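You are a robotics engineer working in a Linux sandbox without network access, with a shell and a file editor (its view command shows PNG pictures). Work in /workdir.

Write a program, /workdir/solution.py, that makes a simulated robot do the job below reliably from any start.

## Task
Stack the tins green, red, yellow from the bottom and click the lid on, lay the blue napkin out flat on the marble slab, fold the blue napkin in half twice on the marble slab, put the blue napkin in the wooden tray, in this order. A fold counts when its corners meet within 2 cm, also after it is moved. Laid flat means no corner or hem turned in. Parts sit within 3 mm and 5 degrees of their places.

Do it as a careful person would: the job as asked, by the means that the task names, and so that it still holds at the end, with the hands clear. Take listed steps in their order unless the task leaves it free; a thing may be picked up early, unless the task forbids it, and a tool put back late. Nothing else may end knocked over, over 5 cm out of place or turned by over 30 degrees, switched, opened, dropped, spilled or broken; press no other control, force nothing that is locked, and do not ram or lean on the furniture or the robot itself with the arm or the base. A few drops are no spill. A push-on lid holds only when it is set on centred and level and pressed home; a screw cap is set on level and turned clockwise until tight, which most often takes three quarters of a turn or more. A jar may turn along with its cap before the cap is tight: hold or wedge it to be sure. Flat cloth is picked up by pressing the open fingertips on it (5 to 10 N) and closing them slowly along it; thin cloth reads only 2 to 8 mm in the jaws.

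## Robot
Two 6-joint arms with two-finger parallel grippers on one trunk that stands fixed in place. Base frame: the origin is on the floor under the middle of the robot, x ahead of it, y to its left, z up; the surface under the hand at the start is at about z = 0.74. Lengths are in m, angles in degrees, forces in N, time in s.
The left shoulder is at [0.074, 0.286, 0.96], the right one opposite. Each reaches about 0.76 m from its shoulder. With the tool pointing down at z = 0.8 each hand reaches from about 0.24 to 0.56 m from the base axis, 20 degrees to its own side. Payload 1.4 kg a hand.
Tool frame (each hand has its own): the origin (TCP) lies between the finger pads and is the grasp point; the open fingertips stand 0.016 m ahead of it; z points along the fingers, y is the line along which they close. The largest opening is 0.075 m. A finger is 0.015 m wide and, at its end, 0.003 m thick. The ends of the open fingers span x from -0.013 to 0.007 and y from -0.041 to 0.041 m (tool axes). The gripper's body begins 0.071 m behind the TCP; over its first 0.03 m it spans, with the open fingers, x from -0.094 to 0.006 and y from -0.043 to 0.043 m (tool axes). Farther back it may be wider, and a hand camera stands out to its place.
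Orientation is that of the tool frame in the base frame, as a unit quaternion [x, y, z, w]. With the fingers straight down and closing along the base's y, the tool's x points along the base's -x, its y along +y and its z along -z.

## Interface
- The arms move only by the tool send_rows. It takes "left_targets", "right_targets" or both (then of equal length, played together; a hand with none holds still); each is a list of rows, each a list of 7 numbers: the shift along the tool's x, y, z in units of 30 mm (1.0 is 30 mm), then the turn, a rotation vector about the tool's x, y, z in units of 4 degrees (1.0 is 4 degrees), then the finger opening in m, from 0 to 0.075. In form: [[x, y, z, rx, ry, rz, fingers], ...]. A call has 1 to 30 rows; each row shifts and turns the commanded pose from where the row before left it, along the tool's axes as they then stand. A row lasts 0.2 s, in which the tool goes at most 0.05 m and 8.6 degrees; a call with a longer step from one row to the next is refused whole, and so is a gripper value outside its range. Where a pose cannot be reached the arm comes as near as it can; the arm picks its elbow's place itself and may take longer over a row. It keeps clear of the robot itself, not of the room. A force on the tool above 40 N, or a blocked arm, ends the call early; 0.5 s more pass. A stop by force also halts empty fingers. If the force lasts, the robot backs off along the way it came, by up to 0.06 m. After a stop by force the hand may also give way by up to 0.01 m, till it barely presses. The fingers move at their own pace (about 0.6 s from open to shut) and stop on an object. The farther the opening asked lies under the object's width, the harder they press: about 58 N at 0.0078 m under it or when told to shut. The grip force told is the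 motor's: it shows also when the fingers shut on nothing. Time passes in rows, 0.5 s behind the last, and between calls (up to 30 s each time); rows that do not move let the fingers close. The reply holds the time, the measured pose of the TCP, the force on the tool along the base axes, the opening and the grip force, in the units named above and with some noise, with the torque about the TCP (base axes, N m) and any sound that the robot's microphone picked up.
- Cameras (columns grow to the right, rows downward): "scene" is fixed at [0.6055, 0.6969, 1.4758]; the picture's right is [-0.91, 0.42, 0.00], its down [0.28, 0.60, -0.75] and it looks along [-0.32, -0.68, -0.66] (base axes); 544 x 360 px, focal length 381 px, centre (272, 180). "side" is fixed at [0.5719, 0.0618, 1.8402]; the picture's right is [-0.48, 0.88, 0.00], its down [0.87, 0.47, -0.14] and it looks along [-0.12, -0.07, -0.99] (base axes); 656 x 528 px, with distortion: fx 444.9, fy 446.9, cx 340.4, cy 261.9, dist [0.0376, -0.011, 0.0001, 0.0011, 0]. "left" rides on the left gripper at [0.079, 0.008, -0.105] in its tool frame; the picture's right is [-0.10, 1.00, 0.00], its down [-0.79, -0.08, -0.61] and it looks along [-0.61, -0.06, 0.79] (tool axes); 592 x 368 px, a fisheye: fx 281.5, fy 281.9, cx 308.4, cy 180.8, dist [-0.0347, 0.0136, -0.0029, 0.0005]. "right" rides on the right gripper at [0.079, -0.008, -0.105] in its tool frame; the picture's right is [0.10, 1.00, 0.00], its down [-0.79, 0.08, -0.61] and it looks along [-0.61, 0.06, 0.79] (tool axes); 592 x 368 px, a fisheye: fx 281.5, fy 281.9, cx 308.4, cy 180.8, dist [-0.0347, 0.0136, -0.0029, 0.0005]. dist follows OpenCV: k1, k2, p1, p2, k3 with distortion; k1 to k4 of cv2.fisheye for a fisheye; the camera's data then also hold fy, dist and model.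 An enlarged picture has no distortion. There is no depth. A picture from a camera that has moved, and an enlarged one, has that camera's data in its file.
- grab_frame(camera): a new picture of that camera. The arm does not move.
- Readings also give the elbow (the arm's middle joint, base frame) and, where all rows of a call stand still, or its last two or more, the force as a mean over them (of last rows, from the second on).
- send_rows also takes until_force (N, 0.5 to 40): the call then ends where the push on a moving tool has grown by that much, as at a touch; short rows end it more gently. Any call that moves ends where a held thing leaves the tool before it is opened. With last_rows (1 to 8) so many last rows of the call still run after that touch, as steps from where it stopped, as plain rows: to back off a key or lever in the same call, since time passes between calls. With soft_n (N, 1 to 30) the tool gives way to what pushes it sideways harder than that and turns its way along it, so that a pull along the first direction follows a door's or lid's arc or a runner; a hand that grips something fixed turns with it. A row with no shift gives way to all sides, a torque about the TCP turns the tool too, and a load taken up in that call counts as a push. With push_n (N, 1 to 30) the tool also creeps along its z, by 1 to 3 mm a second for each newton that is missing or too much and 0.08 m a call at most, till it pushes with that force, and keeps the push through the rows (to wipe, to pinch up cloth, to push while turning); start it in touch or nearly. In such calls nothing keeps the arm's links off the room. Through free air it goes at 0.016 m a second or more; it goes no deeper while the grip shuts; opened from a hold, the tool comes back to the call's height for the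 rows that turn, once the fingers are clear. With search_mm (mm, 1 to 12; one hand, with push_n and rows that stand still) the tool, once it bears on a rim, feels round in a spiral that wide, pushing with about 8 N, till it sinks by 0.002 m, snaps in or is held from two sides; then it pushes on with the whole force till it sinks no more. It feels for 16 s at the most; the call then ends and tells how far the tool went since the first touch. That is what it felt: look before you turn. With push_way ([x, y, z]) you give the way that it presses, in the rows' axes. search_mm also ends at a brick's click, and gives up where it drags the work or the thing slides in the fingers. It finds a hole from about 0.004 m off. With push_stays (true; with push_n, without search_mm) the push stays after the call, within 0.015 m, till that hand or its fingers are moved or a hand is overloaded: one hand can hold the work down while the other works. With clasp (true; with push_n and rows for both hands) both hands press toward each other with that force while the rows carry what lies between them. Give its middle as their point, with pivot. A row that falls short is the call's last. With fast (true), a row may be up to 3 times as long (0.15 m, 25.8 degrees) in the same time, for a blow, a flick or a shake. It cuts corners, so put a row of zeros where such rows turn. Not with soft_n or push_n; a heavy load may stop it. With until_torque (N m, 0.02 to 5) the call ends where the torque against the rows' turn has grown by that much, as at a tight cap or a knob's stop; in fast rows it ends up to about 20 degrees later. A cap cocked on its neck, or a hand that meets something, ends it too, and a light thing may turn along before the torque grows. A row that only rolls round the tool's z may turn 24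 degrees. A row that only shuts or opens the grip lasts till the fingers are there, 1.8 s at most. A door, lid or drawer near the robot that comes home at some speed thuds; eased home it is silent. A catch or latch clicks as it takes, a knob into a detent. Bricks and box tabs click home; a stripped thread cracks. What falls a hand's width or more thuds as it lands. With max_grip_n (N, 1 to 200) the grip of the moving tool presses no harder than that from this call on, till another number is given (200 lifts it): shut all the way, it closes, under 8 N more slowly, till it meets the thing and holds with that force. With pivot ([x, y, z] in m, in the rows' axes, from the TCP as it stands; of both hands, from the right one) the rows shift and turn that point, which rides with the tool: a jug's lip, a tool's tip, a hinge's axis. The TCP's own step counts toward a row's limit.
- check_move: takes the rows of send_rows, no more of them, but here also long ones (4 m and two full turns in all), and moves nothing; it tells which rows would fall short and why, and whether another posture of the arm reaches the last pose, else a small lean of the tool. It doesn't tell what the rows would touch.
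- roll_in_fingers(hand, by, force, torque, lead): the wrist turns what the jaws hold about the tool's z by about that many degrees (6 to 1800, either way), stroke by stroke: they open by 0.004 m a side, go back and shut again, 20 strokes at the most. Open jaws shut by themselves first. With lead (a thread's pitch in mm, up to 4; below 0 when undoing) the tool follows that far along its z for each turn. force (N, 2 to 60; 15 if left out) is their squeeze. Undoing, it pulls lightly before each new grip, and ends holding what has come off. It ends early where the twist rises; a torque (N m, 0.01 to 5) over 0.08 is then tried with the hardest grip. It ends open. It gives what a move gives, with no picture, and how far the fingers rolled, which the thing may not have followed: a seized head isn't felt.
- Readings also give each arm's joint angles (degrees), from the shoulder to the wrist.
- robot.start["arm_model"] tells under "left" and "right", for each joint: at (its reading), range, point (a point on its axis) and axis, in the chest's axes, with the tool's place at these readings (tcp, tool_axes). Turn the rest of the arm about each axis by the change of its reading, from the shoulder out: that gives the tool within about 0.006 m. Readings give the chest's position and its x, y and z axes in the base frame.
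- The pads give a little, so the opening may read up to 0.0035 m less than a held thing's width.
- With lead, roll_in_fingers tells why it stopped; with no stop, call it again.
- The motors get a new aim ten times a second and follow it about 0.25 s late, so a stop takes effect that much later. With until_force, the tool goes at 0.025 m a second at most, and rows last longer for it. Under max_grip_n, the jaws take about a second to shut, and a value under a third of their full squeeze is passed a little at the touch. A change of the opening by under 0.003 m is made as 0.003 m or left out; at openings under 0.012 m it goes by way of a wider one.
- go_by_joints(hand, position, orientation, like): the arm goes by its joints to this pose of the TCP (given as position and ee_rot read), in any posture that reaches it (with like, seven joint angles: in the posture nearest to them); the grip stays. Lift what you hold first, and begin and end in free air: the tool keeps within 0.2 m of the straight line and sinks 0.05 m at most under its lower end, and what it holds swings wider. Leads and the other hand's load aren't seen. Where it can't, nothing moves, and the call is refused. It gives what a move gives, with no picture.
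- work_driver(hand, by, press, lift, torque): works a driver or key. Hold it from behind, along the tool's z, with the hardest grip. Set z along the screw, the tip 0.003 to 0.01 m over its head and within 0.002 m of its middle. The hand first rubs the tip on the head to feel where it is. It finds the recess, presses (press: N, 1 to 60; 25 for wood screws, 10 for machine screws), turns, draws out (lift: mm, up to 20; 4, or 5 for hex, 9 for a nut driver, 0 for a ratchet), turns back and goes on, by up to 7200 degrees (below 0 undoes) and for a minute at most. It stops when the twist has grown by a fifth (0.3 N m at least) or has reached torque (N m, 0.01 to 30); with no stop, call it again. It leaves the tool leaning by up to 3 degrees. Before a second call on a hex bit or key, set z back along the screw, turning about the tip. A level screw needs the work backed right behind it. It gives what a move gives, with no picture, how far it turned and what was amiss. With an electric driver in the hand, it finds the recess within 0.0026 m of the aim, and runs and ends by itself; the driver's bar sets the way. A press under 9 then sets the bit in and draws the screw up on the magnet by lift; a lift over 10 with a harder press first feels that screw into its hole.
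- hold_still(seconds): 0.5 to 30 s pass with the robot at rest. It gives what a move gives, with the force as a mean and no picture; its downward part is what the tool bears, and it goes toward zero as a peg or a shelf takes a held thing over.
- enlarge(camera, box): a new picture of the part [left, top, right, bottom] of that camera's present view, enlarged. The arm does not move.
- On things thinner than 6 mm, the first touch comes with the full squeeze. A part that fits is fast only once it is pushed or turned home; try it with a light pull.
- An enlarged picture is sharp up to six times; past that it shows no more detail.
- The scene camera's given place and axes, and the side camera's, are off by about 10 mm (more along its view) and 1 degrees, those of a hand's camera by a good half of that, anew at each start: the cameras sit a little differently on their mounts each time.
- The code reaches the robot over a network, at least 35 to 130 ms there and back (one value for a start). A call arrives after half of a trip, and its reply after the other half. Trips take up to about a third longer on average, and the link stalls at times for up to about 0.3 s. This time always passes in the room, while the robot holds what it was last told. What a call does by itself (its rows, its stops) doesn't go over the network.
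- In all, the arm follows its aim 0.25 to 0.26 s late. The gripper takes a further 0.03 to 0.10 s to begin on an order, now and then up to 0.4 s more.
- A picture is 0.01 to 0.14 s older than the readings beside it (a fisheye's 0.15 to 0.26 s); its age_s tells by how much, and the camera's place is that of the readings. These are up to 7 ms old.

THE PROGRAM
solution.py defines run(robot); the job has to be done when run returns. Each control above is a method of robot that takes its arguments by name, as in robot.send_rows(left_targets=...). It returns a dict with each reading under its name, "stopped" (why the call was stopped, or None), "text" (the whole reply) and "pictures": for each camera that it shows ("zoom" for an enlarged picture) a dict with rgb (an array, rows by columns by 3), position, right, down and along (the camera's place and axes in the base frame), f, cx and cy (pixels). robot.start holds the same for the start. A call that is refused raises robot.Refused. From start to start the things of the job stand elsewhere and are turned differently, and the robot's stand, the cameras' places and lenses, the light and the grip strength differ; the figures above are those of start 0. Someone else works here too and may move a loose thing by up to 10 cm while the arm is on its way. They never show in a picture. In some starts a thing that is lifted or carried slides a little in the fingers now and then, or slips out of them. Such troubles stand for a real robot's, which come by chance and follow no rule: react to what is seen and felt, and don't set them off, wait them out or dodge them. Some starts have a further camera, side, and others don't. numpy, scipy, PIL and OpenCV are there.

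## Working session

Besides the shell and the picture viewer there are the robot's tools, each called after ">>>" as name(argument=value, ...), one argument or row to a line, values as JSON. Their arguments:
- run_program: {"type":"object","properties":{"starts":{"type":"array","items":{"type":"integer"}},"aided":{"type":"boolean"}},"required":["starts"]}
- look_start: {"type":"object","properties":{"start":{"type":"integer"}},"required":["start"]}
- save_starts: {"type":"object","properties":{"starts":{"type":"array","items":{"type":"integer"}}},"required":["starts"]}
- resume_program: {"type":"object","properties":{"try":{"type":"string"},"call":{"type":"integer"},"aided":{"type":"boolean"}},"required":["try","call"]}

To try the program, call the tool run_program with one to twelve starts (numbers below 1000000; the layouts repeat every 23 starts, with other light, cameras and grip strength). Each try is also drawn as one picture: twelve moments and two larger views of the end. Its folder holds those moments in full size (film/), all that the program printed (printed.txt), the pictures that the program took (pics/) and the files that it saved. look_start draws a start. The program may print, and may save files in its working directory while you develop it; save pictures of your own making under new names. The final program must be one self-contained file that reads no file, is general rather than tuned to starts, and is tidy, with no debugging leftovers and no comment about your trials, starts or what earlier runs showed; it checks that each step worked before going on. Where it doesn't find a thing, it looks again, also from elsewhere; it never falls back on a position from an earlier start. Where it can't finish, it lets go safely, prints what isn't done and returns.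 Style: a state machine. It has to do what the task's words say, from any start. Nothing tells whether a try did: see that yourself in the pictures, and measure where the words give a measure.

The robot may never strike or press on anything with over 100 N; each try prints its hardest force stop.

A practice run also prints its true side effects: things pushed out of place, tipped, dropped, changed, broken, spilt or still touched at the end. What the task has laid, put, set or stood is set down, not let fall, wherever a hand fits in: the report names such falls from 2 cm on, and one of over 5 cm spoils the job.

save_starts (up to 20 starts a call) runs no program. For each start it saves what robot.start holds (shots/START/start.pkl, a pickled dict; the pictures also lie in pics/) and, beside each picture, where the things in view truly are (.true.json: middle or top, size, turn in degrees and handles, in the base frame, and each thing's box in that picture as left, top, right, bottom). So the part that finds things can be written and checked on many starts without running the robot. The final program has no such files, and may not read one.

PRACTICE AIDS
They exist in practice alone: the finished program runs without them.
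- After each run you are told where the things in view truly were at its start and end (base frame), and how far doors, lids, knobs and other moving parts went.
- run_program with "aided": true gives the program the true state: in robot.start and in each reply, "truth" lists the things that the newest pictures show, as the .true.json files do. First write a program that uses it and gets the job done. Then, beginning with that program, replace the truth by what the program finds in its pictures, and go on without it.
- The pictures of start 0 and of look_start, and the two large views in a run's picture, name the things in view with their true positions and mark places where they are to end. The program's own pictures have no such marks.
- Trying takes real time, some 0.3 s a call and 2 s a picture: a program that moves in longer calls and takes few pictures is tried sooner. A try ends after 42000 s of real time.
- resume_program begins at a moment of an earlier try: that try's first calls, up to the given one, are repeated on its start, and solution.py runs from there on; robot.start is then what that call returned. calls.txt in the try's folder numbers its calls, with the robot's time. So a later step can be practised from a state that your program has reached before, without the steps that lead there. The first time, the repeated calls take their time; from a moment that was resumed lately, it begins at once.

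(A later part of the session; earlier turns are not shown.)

View /workdir/view/v.png

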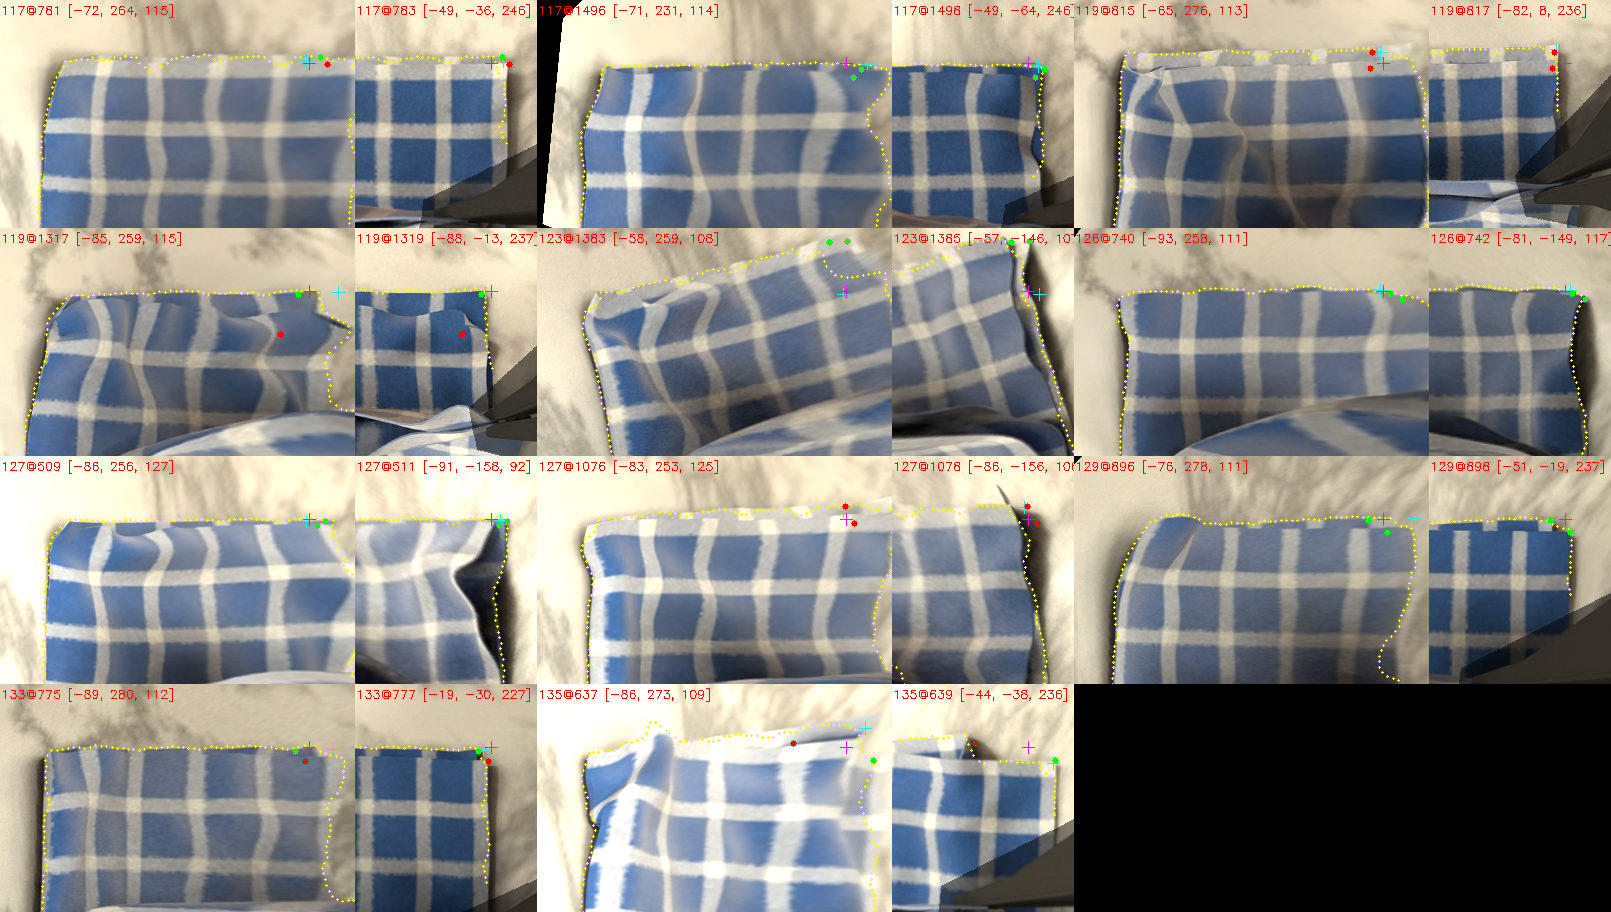

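```bash
cd /workdir && ls && wc -l src/*.py && cat src/a_geometry.py && cat src/f_job.py
```

```text
__pycache__
bak
dev
exp
pics
runs
shots
solution.py
src
start0
view
   245 src/a_geometry.py
   180 src/b1_view.py
   127 src/b2_tiffin.py
   174 src/b3_napkin.py
   469 src/c_rig.py
   269 src/d_tiffin.py
   320 src/e_cloth.py
   462 src/e_napkin.py
   164 src/f_job.py
  2410 total
"""Stacks and closes a tiffin, then spreads a napkin, folds it twice and puts it in the tray.

Everything is measured with the hand cameras. The marble slab serves as the target against
which the arms are calibrated, and as the reference in every later picture.
"""
import collections
import contextlib
import functools
import itertools
from dataclasses import dataclass

import cv2
import numpy as np
from scipy import ndimage
from scipy.optimize import least_squares
from scipy.spatial.distance import cdist
from scipy.spatial.transform import Rotation

HANDS = ("left", "right")
AHEAD, LEFT, UP = np.eye(3)
FINGERS_DOWN = np.diag([-1.0, 1.0, -1.0])

TABLE_HEIGHT = 0.74
SLAB_SIDE, SLAB_THICKNESS = 0.37, 0.01
MARBLE_TINT = np.array([1.06, 1.0, 0.87])

# A tin is placed by the middle line of its bead, the lid by its outer edge.
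RIM_RADIUS, RIM_HEIGHT, BEAD_RADIUS = 0.0428, 0.0445, 0.00175
LID_RADIUS, LID_HEIGHT, KNOB_HEIGHT = 0.045, 0.0065, 0.0215
TIN_PITCH, LID_PITCH = 0.04, 0.002
SCAN_STEP = 0.00025

NAPKIN_SIDE = 0.31
FIRST_FOLD, SECOND_FOLD = (0.011, 0.014), (0.008, 0.013)
CHECK_PITCH, STRIPE_WIDTH = NAPKIN_SIDE / 10, 0.008
TRAY_SIDE, TRAY_WALL, TRAY_FLOOR, TRAY_HEIGHT = 0.215, 0.005, 0.005, 0.022

JAW_OPEN = 0.075
TIP_AHEAD = 0.016
JOINT_STIFFNESS = np.array([75.0, 75.0, 75.0, 10.0, 10.0, 10.0])


class Setback(Exception):
    """A step did not work out; the job may look again and retry."""


# ---------------------------------------------------------------- geometry

def norm(v):
    return np.linalg.norm(v, axis=-1)


def unit(v):
    v = np.asarray(v, float)
    return v / np.maximum(norm(v), 1e-12)[..., None]


def turn(rotvec):
    rotvec = np.array(rotvec, float)
    return Rotation.from_rotvec(rotvec.reshape(-1, 3)).as_matrix().reshape(rotvec.shape + (3,))


def rotvec_of(matrix):
    return Rotation.from_matrix(matrix).as_rotvec()


def turn_onto(a, b):
    """The smallest rotation that takes direction a to direction b."""
    a, b = unit(a), unit(b)
    axis = np.cross(a, b)
    return turn(unit(axis) * np.arctan2(norm(axis), a @ b))


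def pose(axes, origin):
    origin = np.asarray(origin, float)
    result = np.zeros(np.broadcast_shapes(np.shape(axes)[:-2], origin.shape[:-1]) + (4, 4))
    result[..., :3, :3], result[..., :3, 3], result[..., 3, 3] = axes, origin, 1
    return result


def small_pose(six):
    return pose(turn(six[3:6]), six[:3])


def inverse(frame):
    back = np.swapaxes(frame[..., :3, :3], -1, -2)
    return pose(back, -(back @ frame[..., :3, 3:])[..., 0])


def apply(frame, points):
    """Points given in a frame, in its parent's axes; a stack of frames gives a stack of point lists."""
    origin = frame[:3, 3] if frame.ndim == 2 else frame[..., None, :3, 3]
    return np.asarray(points, float) @ np.swapaxes(frame[..., :3, :3], -1, -2) + origin


def shifted(frame, shift):
    return pose(frame[..., :3, :3], frame[..., :3, 3] + shift)


def blend(a, b, shares):
    shares = np.asarray(shares)[..., None]
    axes = a[:3, :3] @ turn(shares * rotvec_of(a[:3, :3].T @ b[:3, :3]))
    return pose(axes, a[:3, 3] + shares * (b[:3, 3] - a[:3, 3]))


def gap(a, b):
    """Distance (m) and angle (degrees) between two poses."""
    step = inverse(a) @ b
    return norm(step[..., :3, 3]), np.degrees(norm(rotvec_of(step[..., :3, :3])))


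def at_height(xy, z):
    xy = np.asarray(xy, float)[..., :2]
    return np.concatenate([xy, np.broadcast_to(z, xy.shape[:-1])[..., None]], axis=-1)


def level(v):
    return at_height(v, 0.0)


def heading(angle):
    return np.stack([np.cos(angle), np.sin(angle), np.zeros_like(angle, float)], axis=-1)


def bearing(v):
    return np.arctan2(v[..., 1], v[..., 0])


def wrap(angle, period=2 * np.pi):
    return (angle + period / 2) % period - period / 2


def yawed(angle):
    return turn(np.asarray(angle)[..., None] * UP)


def ring(centre, radius, count=12):
    return centre + radius * heading(np.arange(count) * 2 * np.pi / count)


def disc(centre, radius):
    return np.concatenate([ring(centre, radius), ring(centre, 0.6 * radius, 8), ring(centre, 0.25 * radius, 4)])


def combinations(*ranges):
    return [axis.ravel() for axis in np.meshgrid(*ranges, indexing="ij")]


def hand_pose(tip, yaw, tilt, towards=None):
    """Fingers down at tip, the camera facing yaw, then tilted to point towards a bearing (yaw if none)."""
    axis = np.cross(heading(yaw if towards is None else towards), UP)
    return pose(turn(axis * np.asarray(tilt)[..., None]) @ yawed(yaw) @ FINGERS_DOWN, tip)


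@dataclass
class Square:
    """A level square, given by the middle of its top."""
    centre: np.ndarray
    yaw: float
    side: float

    def outward(self, index):
        return heading(self.yaw + np.asarray(index) * np.pi / 2)

    def outline(self, per_side=1):
        sides, shares = combinations(np.arange(4), np.linspace(-1, 1, per_side, endpoint=False))
        return self.centre + self.side / 2 * (self.outward(sides) + shares[:, None] * self.outward(sides + 1))

    def beyond(self, points):
        """How far points lie outside of the square, seen from above."""
        return np.abs((points - self.centre) @ self.outward([0, 1]).T).max(-1) - self.side / 2


# ---------------------------------------------------------------- arm kinematics

class Chain:
    """One arm up to the point between its fingertips: a turret, three parallel hinges, a yaw and a roll."""

    def __init__(self, model, chest):
        used = [i for i, axis in enumerate(model["axis"]) if norm(axis) > 0.5]
        self.home = np.radians(model["at"])[used]
        self.limits = np.radians(model["range"])[used]
        self.points = apply(chest, model["point"])[used]
        self.axes = unit(np.array(model["axis"])[used] @ chest[:3, :3].T)
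        tool_axes = turn(rotvec_of(np.array(model["tool_axes"]).T))
        self.tool = chest @ pose(tool_axes, model["tcp"] + TIP_AHEAD * tool_axes[:, 2])
        self.foot = self.points[0]
        along = np.linalg.lstsq(np.c_[self.axes[4], -self.axes[5]], self.points[5] - self.points[4], rcond=None)[0]
        self.points[4] = self.points[5] = self.points[5] + along[1] * self.axes[5]
        self.wrist_in_tool = apply(inverse(self.tool), self.points[5])
        outward = unit(np.cross(self.axes[1], UP))
        outward *= np.sign(outward @ (self.points[3] - self.foot))
        flat = np.c_[(self.points - self.foot) @ outward, self.points[:, 2]]
        self.shoulder = flat[1]
        self.lengths = norm(np.diff(flat[1:5], axis=0))
        hinge, last_link = np.cross(outward, UP), unit(self.points[4] - self.points[3])
        natural = [UP, hinge, hinge, hinge, np.cross(last_link, hinge), self.tool[:3, 2]]
        self.signs = np.sign(np.sum(self.axes * natural, axis=1))
        self.zero = self.home - self.signs * self._natural_angles(self.tool)[0]

    def links(self, angles):
        """The motion of each link from its home place."""
        turns = turn(self.axes * (angles - self.home)[..., None])
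        steps = pose(turns, self.points - (turns @ self.points[..., None])[..., 0])
        return np.stack(list(itertools.accumulate(np.moveaxis(steps, -3, 0), np.matmul)), axis=-3)

    def forward(self, angles):
        return self.links(angles)[..., 5, :, :] @ self.tool

    def joints(self, angles):
        """A point on each joint's axis, and the axes."""
        links = self.links(angles)
        turns = links[..., :3, :3]
        return (turns @ self.points[..., None])[..., 0] + links[..., :3, 3], (turns @ self.axes[..., None])[..., 0]

    def torques(self, angles, point, force):
        """The joint torques that exert a force at a point of the hand."""
        points, axes = self.joints(angles)
        return np.sum(np.cross(point[..., None, :] - points, force) * axes, -1)

    def _natural_angles(self, tool):
        x_axis, z_axis = tool[..., :3, 0], tool[..., :3, 2]
        wrist = tool[..., :3, :3] @ self.wrist_in_tool + tool[..., :3, 3]
        swing = bearing(wrist - self.foot)
        outward = heading(swing)
        hinge = np.cross(outward, UP)
        pitch = np.arctan2(z_axis[..., 2], np.sum(z_axis * outward, -1))
        yaw = np.arcsin(np.clip(np.sum(z_axis * hinge, -1), -1, 1))
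        yaw_axis = unit(np.cross(z_axis, hinge))
        roll = np.arctan2(np.sum(np.cross(yaw_axis, x_axis) * z_axis, -1), np.sum(yaw_axis * x_axis, -1))
        upper, fore, last = self.lengths
        reach = norm((wrist - self.foot)[..., :2]) - last * np.cos(pitch) - self.shoulder[0]
        rise = wrist[..., 2] - last * np.sin(pitch) - self.shoulder[1]
        cosine = (reach ** 2 + rise ** 2 - upper ** 2 - fore ** 2) / (2 * upper * fore)
        bend = -np.arccos(np.clip(cosine, -1, 1))
        lift = np.arctan2(rise, reach) - np.arctan2(fore * np.sin(bend), upper + fore * np.cos(bend))
        return np.stack([swing, lift, bend, wrap(pitch - lift - bend), yaw, roll], -1), cosine

    def solve(self, tool):
        """Joint angles for tool poses, and the degrees left to the nearest limit or to a straight elbow."""
        natural, cosine = self._natural_angles(tool)
        angles = self.zero + self.signs * natural
        room = np.minimum(angles - self.limits[:, 0], self.limits[:, 1] - angles).min(-1)
        elbow_room = -natural[..., 2] - np.radians(12) - 3 * np.maximum(cosine - 1, 0)
        return angles, np.degrees(np.minimum(room, elbow_room))


# ---------------------------------------------------------------- the job

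class Job:
    """The state machine: each state is a method that returns the name of the next one."""

    AFTER_SETBACK = {"calibrate": "calibrate", "find_parts": "find_parts", "move_part": "find_parts"}
    PATIENCE = {"calibrate": 4, "find_parts": 10, "fold_once": 8, "finish": 3}
    REMEDIES = ("scrape", "sweep", "scrape", "smooth", "sweep", "scrape", "sweep")
    MOST_PULLS = 4

    def __init__(self, robot):
        self.rig = Rig(robot)
        self.tiffin, self.napkin = Tiffin(self.rig), Napkin(self.rig)
        self.state, self.visits = "calibrate", collections.Counter()
        self.folds, self.draws, self.layings, self.remedies, self.pulls = 0, 0, 0, 0, 0

    def calibrate(self):
        self.rig.locate_slab()
        self.rig.calibrate()
        return "find_parts"

    def find_parts(self):
        if self.tiffin.next is None:
            return "find_napkin"
        self.tiffin.survey()
        return "move_part"

    def move_part(self):
        self.tiffin.move_next()
        return "move_part" if self.tiffin.next else "find_napkin"

    def find_napkin(self):
        self.napkin.search()
        return self.next_for_napkin()

    def next_for_napkin(self):
        """The state that follows from how the napkin lies; a fold only counts while the napkin keeps its shape."""
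        napkin = self.napkin
        if self.folds == 2 and napkin.is_quartered():
            napkin.locate_tray()
            if napkin.is_in_tray():
                return "finish"
            return "tuck_in" if self.rig.tray.beyond(napkin.cloth.centre) < -0.055 else "line_up"
        if self.folds == 1 and napkin.is_halved():
            return "fold_twice" if napkin.overhangs() else "slide_out"
        self.folds = 0
        if napkin.is_flat():
            if napkin.slack_line() and self.pulls < self.MOST_PULLS:
                return "smooth"
            return "fold_once" if napkin.lies_at(napkin.mat) and napkin.is_on_slab() else "slide_to_mat"
        if napkin.is_nearly_flat() and self.remedies < len(self.REMEDIES):
            self.remedies += 1
            return self.REMEDIES[self.remedies - 1]
        if napkin.shows_near_hem() and not napkin.is_folded() and self.layings < 2:
            return "lay_flat"
        return "draw_out" if napkin.is_in_reach() else "fetch"

    def fetch(self):
        self.napkin.fetch()
        return "find_napkin"

    def draw_out(self):
        stays_doubled = self.draws % 3 == 2 or self.layings and self.napkin.cloth.share < 0.55
        self.draws, self.layings, self.remedies, self.pulls = self.draws + 1, 0, 0, 0
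        self.napkin.draw_out(peel=stays_doubled)
        return "stretch"

    def stretch(self):
        self.napkin.stretch()
        return self.next_for_napkin()

    def lay_flat(self):
        self.layings, self.remedies, self.pulls = self.layings + 1, 0, 0
        self.napkin.lay_flat()
        return self.next_for_napkin()

    def scrape(self):
        self.napkin.scrape()
        return self.next_for_napkin()

    def sweep(self):
        self.napkin.sweep()
        return self.next_for_napkin()

    def smooth(self):
        if self.napkin.slack_line():
            self.pulls += 1
            self.napkin.smooth()
        return self.next_for_napkin()

    def slide_to_mat(self):
        self.pulls = self.MOST_PULLS
        self.napkin.slide_to(self.napkin.mat, self.napkin.skew_to(self.rig.slab))
        return self.next_for_napkin()

    def tolerance(self, limits):
        """By how much a fold's corners may seem to miss: the more, the more often the napkin has been creased."""
        return np.interp(self.visits["fold_once"], (1, self.PATIENCE["fold_once"]), limits)

    def fold_once(self):
        self.folds = 1 if self.napkin.fold_once() <= self.tolerance(FIRST_FOLD) else 0
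        return self.next_for_napkin()

    def slide_out(self):
        self.napkin.slide_out()
        return self.next_for_napkin()

    def fold_twice(self):
        self.folds = 2 if self.napkin.fold_twice() <= self.tolerance(SECOND_FOLD) else 0
        return self.next_for_napkin()

    def line_up(self):
        if self.rig.slab.beyond(self.napkin.cloth.centre) < -0.04:
            self.napkin.line_up()
        return "put_away" if self.napkin.is_quartered() else "find_napkin"

    def put_away(self):
        self.folds = 2 if self.napkin.put_away() <= self.tolerance(SECOND_FOLD) else 0
        return self.next_for_napkin()

    def tuck_in(self):
        self.napkin.slide_to(self.rig.tray.centre, self.napkin.skew_to(self.rig.tray))
        return self.next_for_napkin()

    def finish(self):
        for arm in self.rig.arms:
            self.rig.rest(arm)
        return "done"

    def step(self):
        """Runs one state; after a setback the hands put down what they hold, and the robot looks again."""
        try:
            self.state = getattr(self, self.state)()
        except (Setback, self.rig.robot.Refused) as setback:
            self.report(setback)
            self.state = self.AFTER_SETBACK.get(self.state, "find_napkin")
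            with contextlib.suppress(Setback, self.rig.robot.Refused):
                self.tiffin.put_back()
                self.napkin.put_down()

    def report(self, setback):
        print(f"Setback in {self.state}: {setback}")

    def left_to_do(self):
        stacking = ["click the lid on" if name == "lid" else f"stack the {name} tin" for name in PARTS[len(self.tiffin.stack):]]
        folding = ["lay the napkin flat and fold it", "fold the napkin a second time", "put the napkin in the tray"]
        return stacking + folding[self.folds:]

    def run(self):
        while self.state != "done" and self.visits[self.state] < self.PATIENCE.get(self.state, 30):
            self.visits[self.state] += 1
            self.step()
        if self.state == "done":
            print("The job is done.")
            return
        with contextlib.suppress(Setback, self.rig.robot.Refused):
            self.finish()
        print("Not done: " + "; ".join(self.left_to_do()) + ".")


def run(robot):
    Job(robot).run()
```

```bash
cd /workdir && cat src/e_cloth.py
```

```text
# ---------------------------------------------------------------- handling cloth

@dataclass
class Bite:
    """A pinch at the cloth's edge: the point on the edge, the direction into the cloth, and how much that direction matters."""
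    edge: np.ndarray
    inward: np.ndarray
    keenness: float = 3.0
    depth: float = 0.028
    dip: float = np.radians(2)
    later: callable = lambda poses, yaws: 0

    @classmethod
    def astride(cls, point, across, width, keenness=30.0):
        """A pinch with both fingertips on the cloth, which raises a ridge through a point."""
        return cls(point - (width / 2 - 0.01) * across, across, keenness, width - 0.01, 0.0)

    @property
    def width(self):
        return self.depth + 0.01

    @property
    def middle(self):
        return self.edge + (self.depth - self.width / 2) * self.inward


def drape(start, end, curve=1.25):
    """Points from a high start to a low end along which hanging cloth is laid out without slack."""
    heights = np.linspace(1, 0, 7)[:, None]
    return end + level(start - end) * heights ** curve + (start - end) * UP * heights


def flap_pose(tip, onward, side, slant, angle):
    """The pose of a hand, its camera to one side, that took cloth at a slant to the onward direction and has turned it over by an angle."""
    upright = hand_pose(tip, bearing(onward) + side * np.pi / 2, np.clip(slant, -1, 1), bearing(onward) + np.pi / 2)
    return pose(turn((angle - np.pi / 2)[..., None] * np.cross(UP, onward)) @ upright[..., :3, :3], tip)


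class ClothHands:
    """Pinching cloth up, carrying it and letting it go, with one hand or both."""

    def __init__(self, rig):
        self.rig = rig
        self.holders, self.misses = [], 0

    # ------------------------------------------------------------ planning

    def pinch_options(self, arm, bite, other_balls):
        """The cheapest hand poses for a bite, the outer fingertip a little the lower, and their costs."""
        rolls, tilts = np.radians(combinations(np.arange(-112.5, 113, 7.5), np.arange(-42, 46, 6)))
        yaws = arm.outward(bite.middle) + rolls + wrap(bearing(bite.inward) - arm.outward(bite.middle), np.radians(7.5))
        fingertips = bite.middle + np.array([-1, 1])[:, None, None] * bite.width / 2 * heading(yaws + np.pi / 2)
        surfaces = self.rig.on_surface(np.concatenate([fingertips + offset for offset in ring(0, 0.012, 4)]))[..., 2]
        lowest_edge = np.clip(0.05 * tilts, -0.008, 0.006)[:, None] * AHEAD
        middles = at_height(fingertips.mean(0), surfaces.max(0) + bite.width / 2 * np.sin(bite.dip))
        poses = hand_pose(middles, yaws, tilts) @ pose(np.eye(3), -lowest_edge)
        poses[:, :3, :3] = turn(bite.dip * np.cross(bite.inward, UP)) @ poses[:, :3, :3]
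        askew = wrap(yaws + np.pi / 2 - bearing(bite.inward), np.pi)
        costs = (sum(self.rig.strain(arm, shifted(poses, lift * UP), 0.04, other_balls=other_balls) for lift in (0, 0.035))
                 + bite.keenness * askew ** 2 + bite.later(poses, yaws) + tilts ** 2 + 0.02 * rolls ** 2 + 200 * np.ptp(surfaces, axis=0))
        cheapest = np.argsort(costs)[:100]
        return poses[cheapest], costs[cheapest]

    def plan_pinches(self, bites):
        """A pose for each hand's bite, and their cost."""
        other_balls = NO_ARM if len(bites) == 2 else None
        poses, costs = zip(*(self.pinch_options(arm, bite, other_balls) for arm, bite in bites.items()))
        total = costs[0]
        if len(bites) == 2:
            first, second = (arm.balls(arm.solve(options)[0], 0.04) for arm, options in zip(bites, poses))
            apart = arms_apart(first[:, None], second)
            total = costs[0][:, None] + costs[1] + np.where(apart > 0.012, np.maximum(1 - apart / 0.04, 0), np.inf)
        picks = np.unravel_index(total.argmin(), total.shape)
        return {arm: options[pick] for arm, options, pick in zip(bites, poses, picks)}, total.min()

    @staticmethod
    def overturn(arm, goal, twist):
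        """The cost of pinching so that the wrist is overturned once it has made a twist on its way to a goal."""
        return lambda poses, yaws: 3 * np.maximum(np.abs(yaws + twist - arm.outward(goal)) - 1.85, 0) ** 2

    def stiff_carry(self, arm, way, turned):
        """The cost of pinching so that the hand, once turned, cannot keep its attitude along a way."""
        return lambda poses, yaws: 3 * np.minimum(self.rig.strain(arm, pose(turned @ poses[:, :3, :3], way[:, None]), 0.025, (), NO_ARM), 2).mean(0)

    def nearest_route(self, arm, wishes, other_balls=None, rigour=5):
        """Hand poses at the wished places; where reach and room demand it they lean about the held edge, or else wring it."""
        steps = np.array([-75, -58, -42, -28, -16, -7, 0, 7, 16, 28, 42, 58, 75])
        rolls, slants, leans = np.radians(combinations(steps[1:-1], steps, np.arange(-78, 79, 13)))
        closing = wishes[:, None, :3, 1]
        turns = yawed(rolls) @ turn(leans[:, None] * unit(np.cross(UP, closing))) @ turn(slants[:, None] * closing)
        options = pose(turns @ wishes[:, None, :3, :3], wishes[:, None, :3, 3])
        late = 8 * np.linspace(0, 1, len(wishes))[:, None] ** 8
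        costs = (0.5 + late) * leans ** 2 + (rigour + late) * (rolls ** 2 + slants ** 2) + 100 * (arm.chain.solve(options)[1] < 0)
        kept = np.arange(len(wishes))[:, None], np.argsort(costs)[:, :600]
        costs = costs[kept] + 3 * self.rig.strain(arm, options[kept], 0.025, other_balls=other_balls)
        return self.rig.cheapest_route(arm, options[kept], costs, arm.pose)

    def nearest_routes(self, wishes, rigour):
        """The same for all holding hands, which keep clear of each other."""
        plans = []
        for order in itertools.permutations(wishes):
            routes, total, balls = {}, 0.0, None if len(wishes) == 1 else NO_ARM
            for arm in order:
                routes[arm], cost = self.nearest_route(arm, wishes[arm], balls, rigour)
                total, balls = total + cost, arm.balls(arm.solve(routes[arm])[0], 0.025)[:, None]
            plans.append((routes, total))
        routes, total = min(plans, key=lambda plan: plan[1])
        if np.isinf(total):
            raise Setback("no free way for the napkin")
        return routes

    def plan_carry(self, ways, twist, lean, rigour):
        """Routes through each hand's points; the hands turn by twist and end leaning into the last leg."""
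        ways = {arm: np.array([arm.tip, *way]) for arm, way in ways.items()}
        legs = np.diff(list(ways.values()), axis=1)
        counts = np.ceil(norm(legs).max(0) / 0.044).astype(int)
        shares = np.linspace(0, 1, counts.sum() + 1)[1:]
        lean_axis = np.cross(UP, unit(level(legs[:, -1].sum(0))))
        turns = turn(lean * shares[:, None] ** 2 * lean_axis) @ yawed(twist * np.minimum(2 * shares, 1))
        wishes = {arm: pose(turns @ arm.pose[:3, :3],
                            np.concatenate([np.linspace(a, b, n + 1)[1:] for a, b, n in zip(way, way[1:], counts)]))
                  for arm, way in ways.items()}
        return self.nearest_routes(wishes, rigour)

    # ------------------------------------------------------------ doing

    @staticmethod
    def holds_cloth(arm):
        return 0.0008 < arm.opening < 0.02

    def check_hold(self, arms):
        if not all(map(self.holds_cloth, arms)):
            raise Setback("the napkin slipped from the fingers")

    def touch(self, bites, force, misfit=lambda arm: np.zeros(3)):
        """Presses each hand's fingertips on the cloth at its bite, and again while misfit asks for a shift."""
        rig = self.rig
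        for other in map(rig.other, reversed(bites)):
            if other not in self.holders:
                rig.rest(other)
        poses, cost = self.plan_pinches(bites)
        if np.isinf(cost):
            raise Setback("the napkin cannot be reached there")
        for arm, target in poses.items():
            rig.travel(arm, shifted(target, 0.035 * UP - 0.025 * target[:3, 2]), bites[arm].width)
        over = {arm: shifted(target, 0.007 * UP) for arm, target in poses.items()}
        rig.follow({arm: [shifted(target, 0.025 * UP), target] for arm, target in over.items()}, 0.015)
        for leeway in (0.0016, 0.0016, 0.0021, 0.0026, np.inf):
            rig.settle(over, 0.0012, 3)
            rig.press(dict.fromkeys(over, -force * UP), 2, 0.006)
            shifts = {arm: misfit(arm) for arm in over}
            over = {arm: shifted(over[arm], shift) for arm, shift in shifts.items() if norm(shift) > leeway}
            if not over:
                break
            rig.follow({arm: [shifted(arm.pose, 0.012 * UP), target] for arm, target in over.items()}, 0.015)

    def pinch(self, bites):
        """Shuts the fingertips slowly along the cloth, the inner ones staying put; after a miss they press harder."""
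        rig = self.rig
        self.touch(bites, 6 + 2 * (self.misses % 3))
        self.holders += bites
        rig.press({arm: 1.5 * bite.inward for arm, bite in bites.items()}, 1)
        shut = np.r_[np.linspace(0, 0.65, 7)[1:], 1]
        try:
            rig.send({arm: arm.shifted_aims(shut[:, None] * bite.width / 2 * bite.inward) for arm, bite in bites.items()},
                     {arm: (1 - shut) * bite.width for arm, bite in bites.items()})
        except Setback:
            rig.set_jaws(dict.fromkeys(bites, 0.0))
        self.misses = 0 if all(map(self.holds_cloth, bites)) else self.misses + 1
        if self.misses:
            self.release(bites)
            raise Setback("the cloth did not come up between the fingers")

    def gather(self, bites, lift=0.0, thickest=0.0066):
        """Raises a ridge between the pressing fingertips and shuts them on it, lifted by so much; returns whether they hold it.

        A ridge that is too thick is spread again.
        """
        rig = self.rig
        pressed = {arm: [arm.aim] * 4 for arm in bites}

        def brush(first, last):
            rig.send(pressed, {arm: np.linspace(first, last, 4) * bite.width for arm, bite in bites.items()})

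        self.holders += bites
        try:
            brush(0.825, 0.3)
        except Setback:
            brush(0.3, 0.3)
        if lift:
            rig.send({arm: [arm.solve(shifted(arm.pose, lift * UP))[0]] * 2 for arm in bites})
        rig.set_jaws(dict.fromkeys(bites, 0.0))
        if not all(self.holds_cloth(arm) and arm.opening < thickest for arm in bites):
            self.holders = []
            rig.swing({arm: aims[0] for arm, aims in pressed.items()}, 0.006)
            brush(0.3, 1)
            self.withdraw(bites)
        return bool(self.holders)

    def pull_apart(self, spots, growth):
        """Presses both hands' shut fingertips on the cloth and draws them apart till their span has grown by so much."""
        rig = self.rig
        outward = {arm: unit(level(spot - spots[rig.other(arm)])) for arm, spot in spots.items()}
        self.touch({arm: Bite.astride(spot, outward[arm], 0.0, 0.3) for arm, spot in spots.items()}, 6)
        span = norm(rig.left.tip - rig.right.tip) + growth
        for friction, most in (0.01, 0.025), *[(0.002, 0.007)] * 3:
            lack = span - norm(rig.left.tip - rig.right.tip)
            if lack > 0.002:
                steps = np.linspace(0, min(lack / 2 + friction, most), 4)[1:, None]
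                rig.send({arm: arm.shifted_aims(steps * outward[arm]) for arm in spots})
        rig.swing({arm: arm.solve(shifted(arm.pose, 0.002 * UP))[0] for arm in spots}, 0.015)
        self.withdraw(spots)

    def scoop(self, arm, corner, legs, goal):
        """Takes a corner that overhangs the slab by its faces, so that it can be turned over ahead onto a goal; returns the grip's slant."""
        rig, gape = self.rig, 0.03
        depth = min(0.015, 0.72 * (rig.slab.beyond(corner) - 0.003))
        sides, slants = combinations([-1, 1], np.radians(np.arange(20, 71, 5)))
        pointings = bearing(legs[0]) + slants
        grips = hand_pose(corner + 0.0115 * legs.sum(0) + 0.005 * UP, pointings + sides * np.pi / 2, np.radians(62), pointings)
        unders = pose(grips[:, :3, :3], at_height(corner + depth * legs.sum(0), rig.table)) @ pose(np.eye(3), -gape / 2 * sides[:, None] * LEFT)
        readies = shifted(unders, 0.003 * UP - 0.035 * heading(pointings))
        ends = flap_pose(goal + 0.015 * UP, AHEAD, sides, slants, np.radians(np.arange(70, 121, 5))[:, None])
        rig.rest(rig.other(arm))
        costs = (rig.strain(arm, shifted(np.array([unders, readies]), 0.04 * UP), gape).sum(0)
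                 - 0.3 * (arm.solve(ends)[1] > 4).sum(0) + 1.2 * np.abs(slants - 0.8))
        if np.isinf(costs.min()):
            raise Setback("the napkin's corner cannot be reached there")
        best = costs.argmin()
        ready, under, grip = readies[best], unders[best], grips[best]
        rig.travel(arm, shifted(ready, 0.05 * UP), gape)
        rig.follow({arm: [shifted(ready, 0.01 * UP), ready]}, 0.015)
        rig.settle({arm: ready}, 0.0012, 3)
        rig.send({arm: arm.pushing(blend(shifted(ready, -0.004 * UP), under, np.linspace(0, 1, 13)), -2.5 * UP)})
        self.holders.append(arm)
        rig.send({arm: [arm.solve(grip)[0]] * 2}, {arm: gape * np.array([0.7, 0.45])})
        rig.settle({arm: grip}, 0.0012, 3)
        rig.set_jaws({arm: 0.0})
        if not 0.0014 < arm.opening < 0.0066:
            self.release([arm])
            raise Setback("the fingers did not catch both layers")
        return slants[best]

    def sweep(self, arm, spot, outward):
        """Pins the cloth at a spot with one fingertip while the other, a little higher, brushes outward over it."""
        bite = Bite(spot, -outward, 10.0, 0.004, np.radians(-2))
        openings = np.linspace(bite.width, JAW_OPEN, 10)[1:]
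        self.touch({arm: bite}, 4)
        self.rig.send({arm: arm.shifted_aims(0.6 * (openings - bite.width)[:, None] * outward)}, {arm: openings})
        self.withdraw([arm])

    def carry(self, ways, twist=0.0, lean=0.0, pace=0.03, rigour=5):
        """Takes the holding hands through their points, pausing at the top."""
        routes = self.plan_carry(ways, twist, lean, rigour)
        heights = np.mean(list(routes.values()), axis=0)[:, 2, 3]
        stops = sorted({0, 1 + heights.argmax(), len(heights)})
        for first, last in zip(stops, stops[1:]):
            self.rig.follow({arm: route[first:last] for arm, route in routes.items()}, pace)
            self.check_hold(ways)

    def turn_over(self, origins, slants, onward, pace, stations):
        """Takes an end, which each hand took at a slant to the onward direction, through stations: how far onward
        and up from each hand's origin, and by how many degrees it is turned over."""
        steps, angles = np.array(stations)[:, :2] @ [onward, UP], np.radians(stations)[:, 2]
        sides = {arm: -np.sign(arm.pose[:3, 1] @ yawed(slant) @ onward) for arm, slant in slants.items()}
        routes = self.nearest_routes({arm: flap_pose(origins[arm] + steps, onward, sides[arm], slants[arm], angles) for arm in sides}, 10)
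        self.rig.follow(routes, pace)
        self.rig.settle({arm: route[-1] for arm, route in routes.items()}, 0.002, 2)
        self.check_hold(routes)

    def release(self, arms):
        """Opens the jaws and draws the fingers out backwards."""
        rig, arms = self.rig, list(arms)
        self.holders = [arm for arm in self.holders if arm not in arms]
        rig.set_jaws(dict.fromkeys(arms, 0.025))
        self.withdraw(arms)

    def withdraw(self, arms):
        steps = np.array([[0, 0.002], [0.012, 0.002], [0.024, 0.002], [0.035, 0.004], [0.04, 0.015], [0.04, 0.035]])
        self.rig.follow({arm: self.nearest_route(arm, shifted(arm.pose, steps @ [-arm.pose[:3, 2], UP]))[0]
                         for arm in arms}, 0.014)

    def plan_slide(self, arm, start, goal, twist, facing, leads):
        """The cost of sliding cloth with an arm, that arm, and its hand's poses."""
        rig, best_lead = self.rig, leads[0]
        yaws, tilts, leads = combinations(facing + np.radians(np.arange(0, 360, 15)), np.radians(np.arange(-40, 41, 10)), leads)
        shares = np.linspace(0, 1, int(max(norm(goal - start) / 0.014, abs(twist) / 0.08)) + 4)[:, None]
        chords = shares * np.sinc(shares * twist / 2 / np.pi) / np.sinc(twist / 2 / np.pi)
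        middles = start + chords[..., None] * (yawed((shares - 1) * twist / 2) @ (goal - start))
        tips = middles + leads[:, None] * heading(facing + shares * twist)
        floor = rig.on_surface(goal)[2]
        poses = hand_pose(at_height(tips, floor + 0.006), yaws + shares * twist, tilts)
        stations = poses[np.linspace(0, len(poses) - 1, 5).astype(int)]
        costs = (sum(rig.strain(arm, shifted(stations, lift * UP), JAW_OPEN, (), NO_ARM).sum(0) for lift in (0, 0.035))
                 + 2 * wrap(yaws - facing, np.pi) ** 2 + tilts ** 2 + 30 * np.abs(leads - best_lead)
                 + 10 * (rig.on_surface(tips + ring(0, 0.015, 4)[:, None, None])[..., 2] != floor).any(1).mean(0))
        return costs.min(), arm, poses[:, costs.argmin()]

    def slide(self, start, goal, twist, facing, leads, force=10):
        """Moves flat cloth like a sheet, its middle from start to goal, under open fingertips that face a bearing.

        They press at one of the leads ahead of its middle, the first if they can.
        """
        rig = self.rig
        cost, arm, poses = min((self.plan_slide(arm, start, goal, twist, facing, leads) for arm in rig.arms), key=lambda plan: plan[0])
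        if np.isinf(cost):
            raise Setback("the napkin cannot be slid there")
        rig.rest(rig.other(arm))
        rig.travel(arm, shifted(poses[0], 0.035 * UP))
        rig.go(arm, poses[0], 0.015)
        rig.settle({arm: poses[0]}, 0.0015, 2)
        rig.press({arm: -force * UP}, 3)
        track, touched = arm.pushing(poses, -force * UP), arm.tip
        rig.send({arm: track[1:] - track[0] + arm.aim})
        lag = level(poses[-1, :3, 3] - poses[0, :3, 3] + touched - arm.tip)
        rig.swing({arm: arm.aim + arm.pushing(shifted(poses[-1], lag), -force * UP) - track[-1]}, 0.012)
        rig.swing({arm: arm.solve(shifted(arm.pose, 0.002 * UP))[0]}, 0.015)
        rig.go(arm, shifted(poses[-1], 0.035 * UP), 0.015)
```

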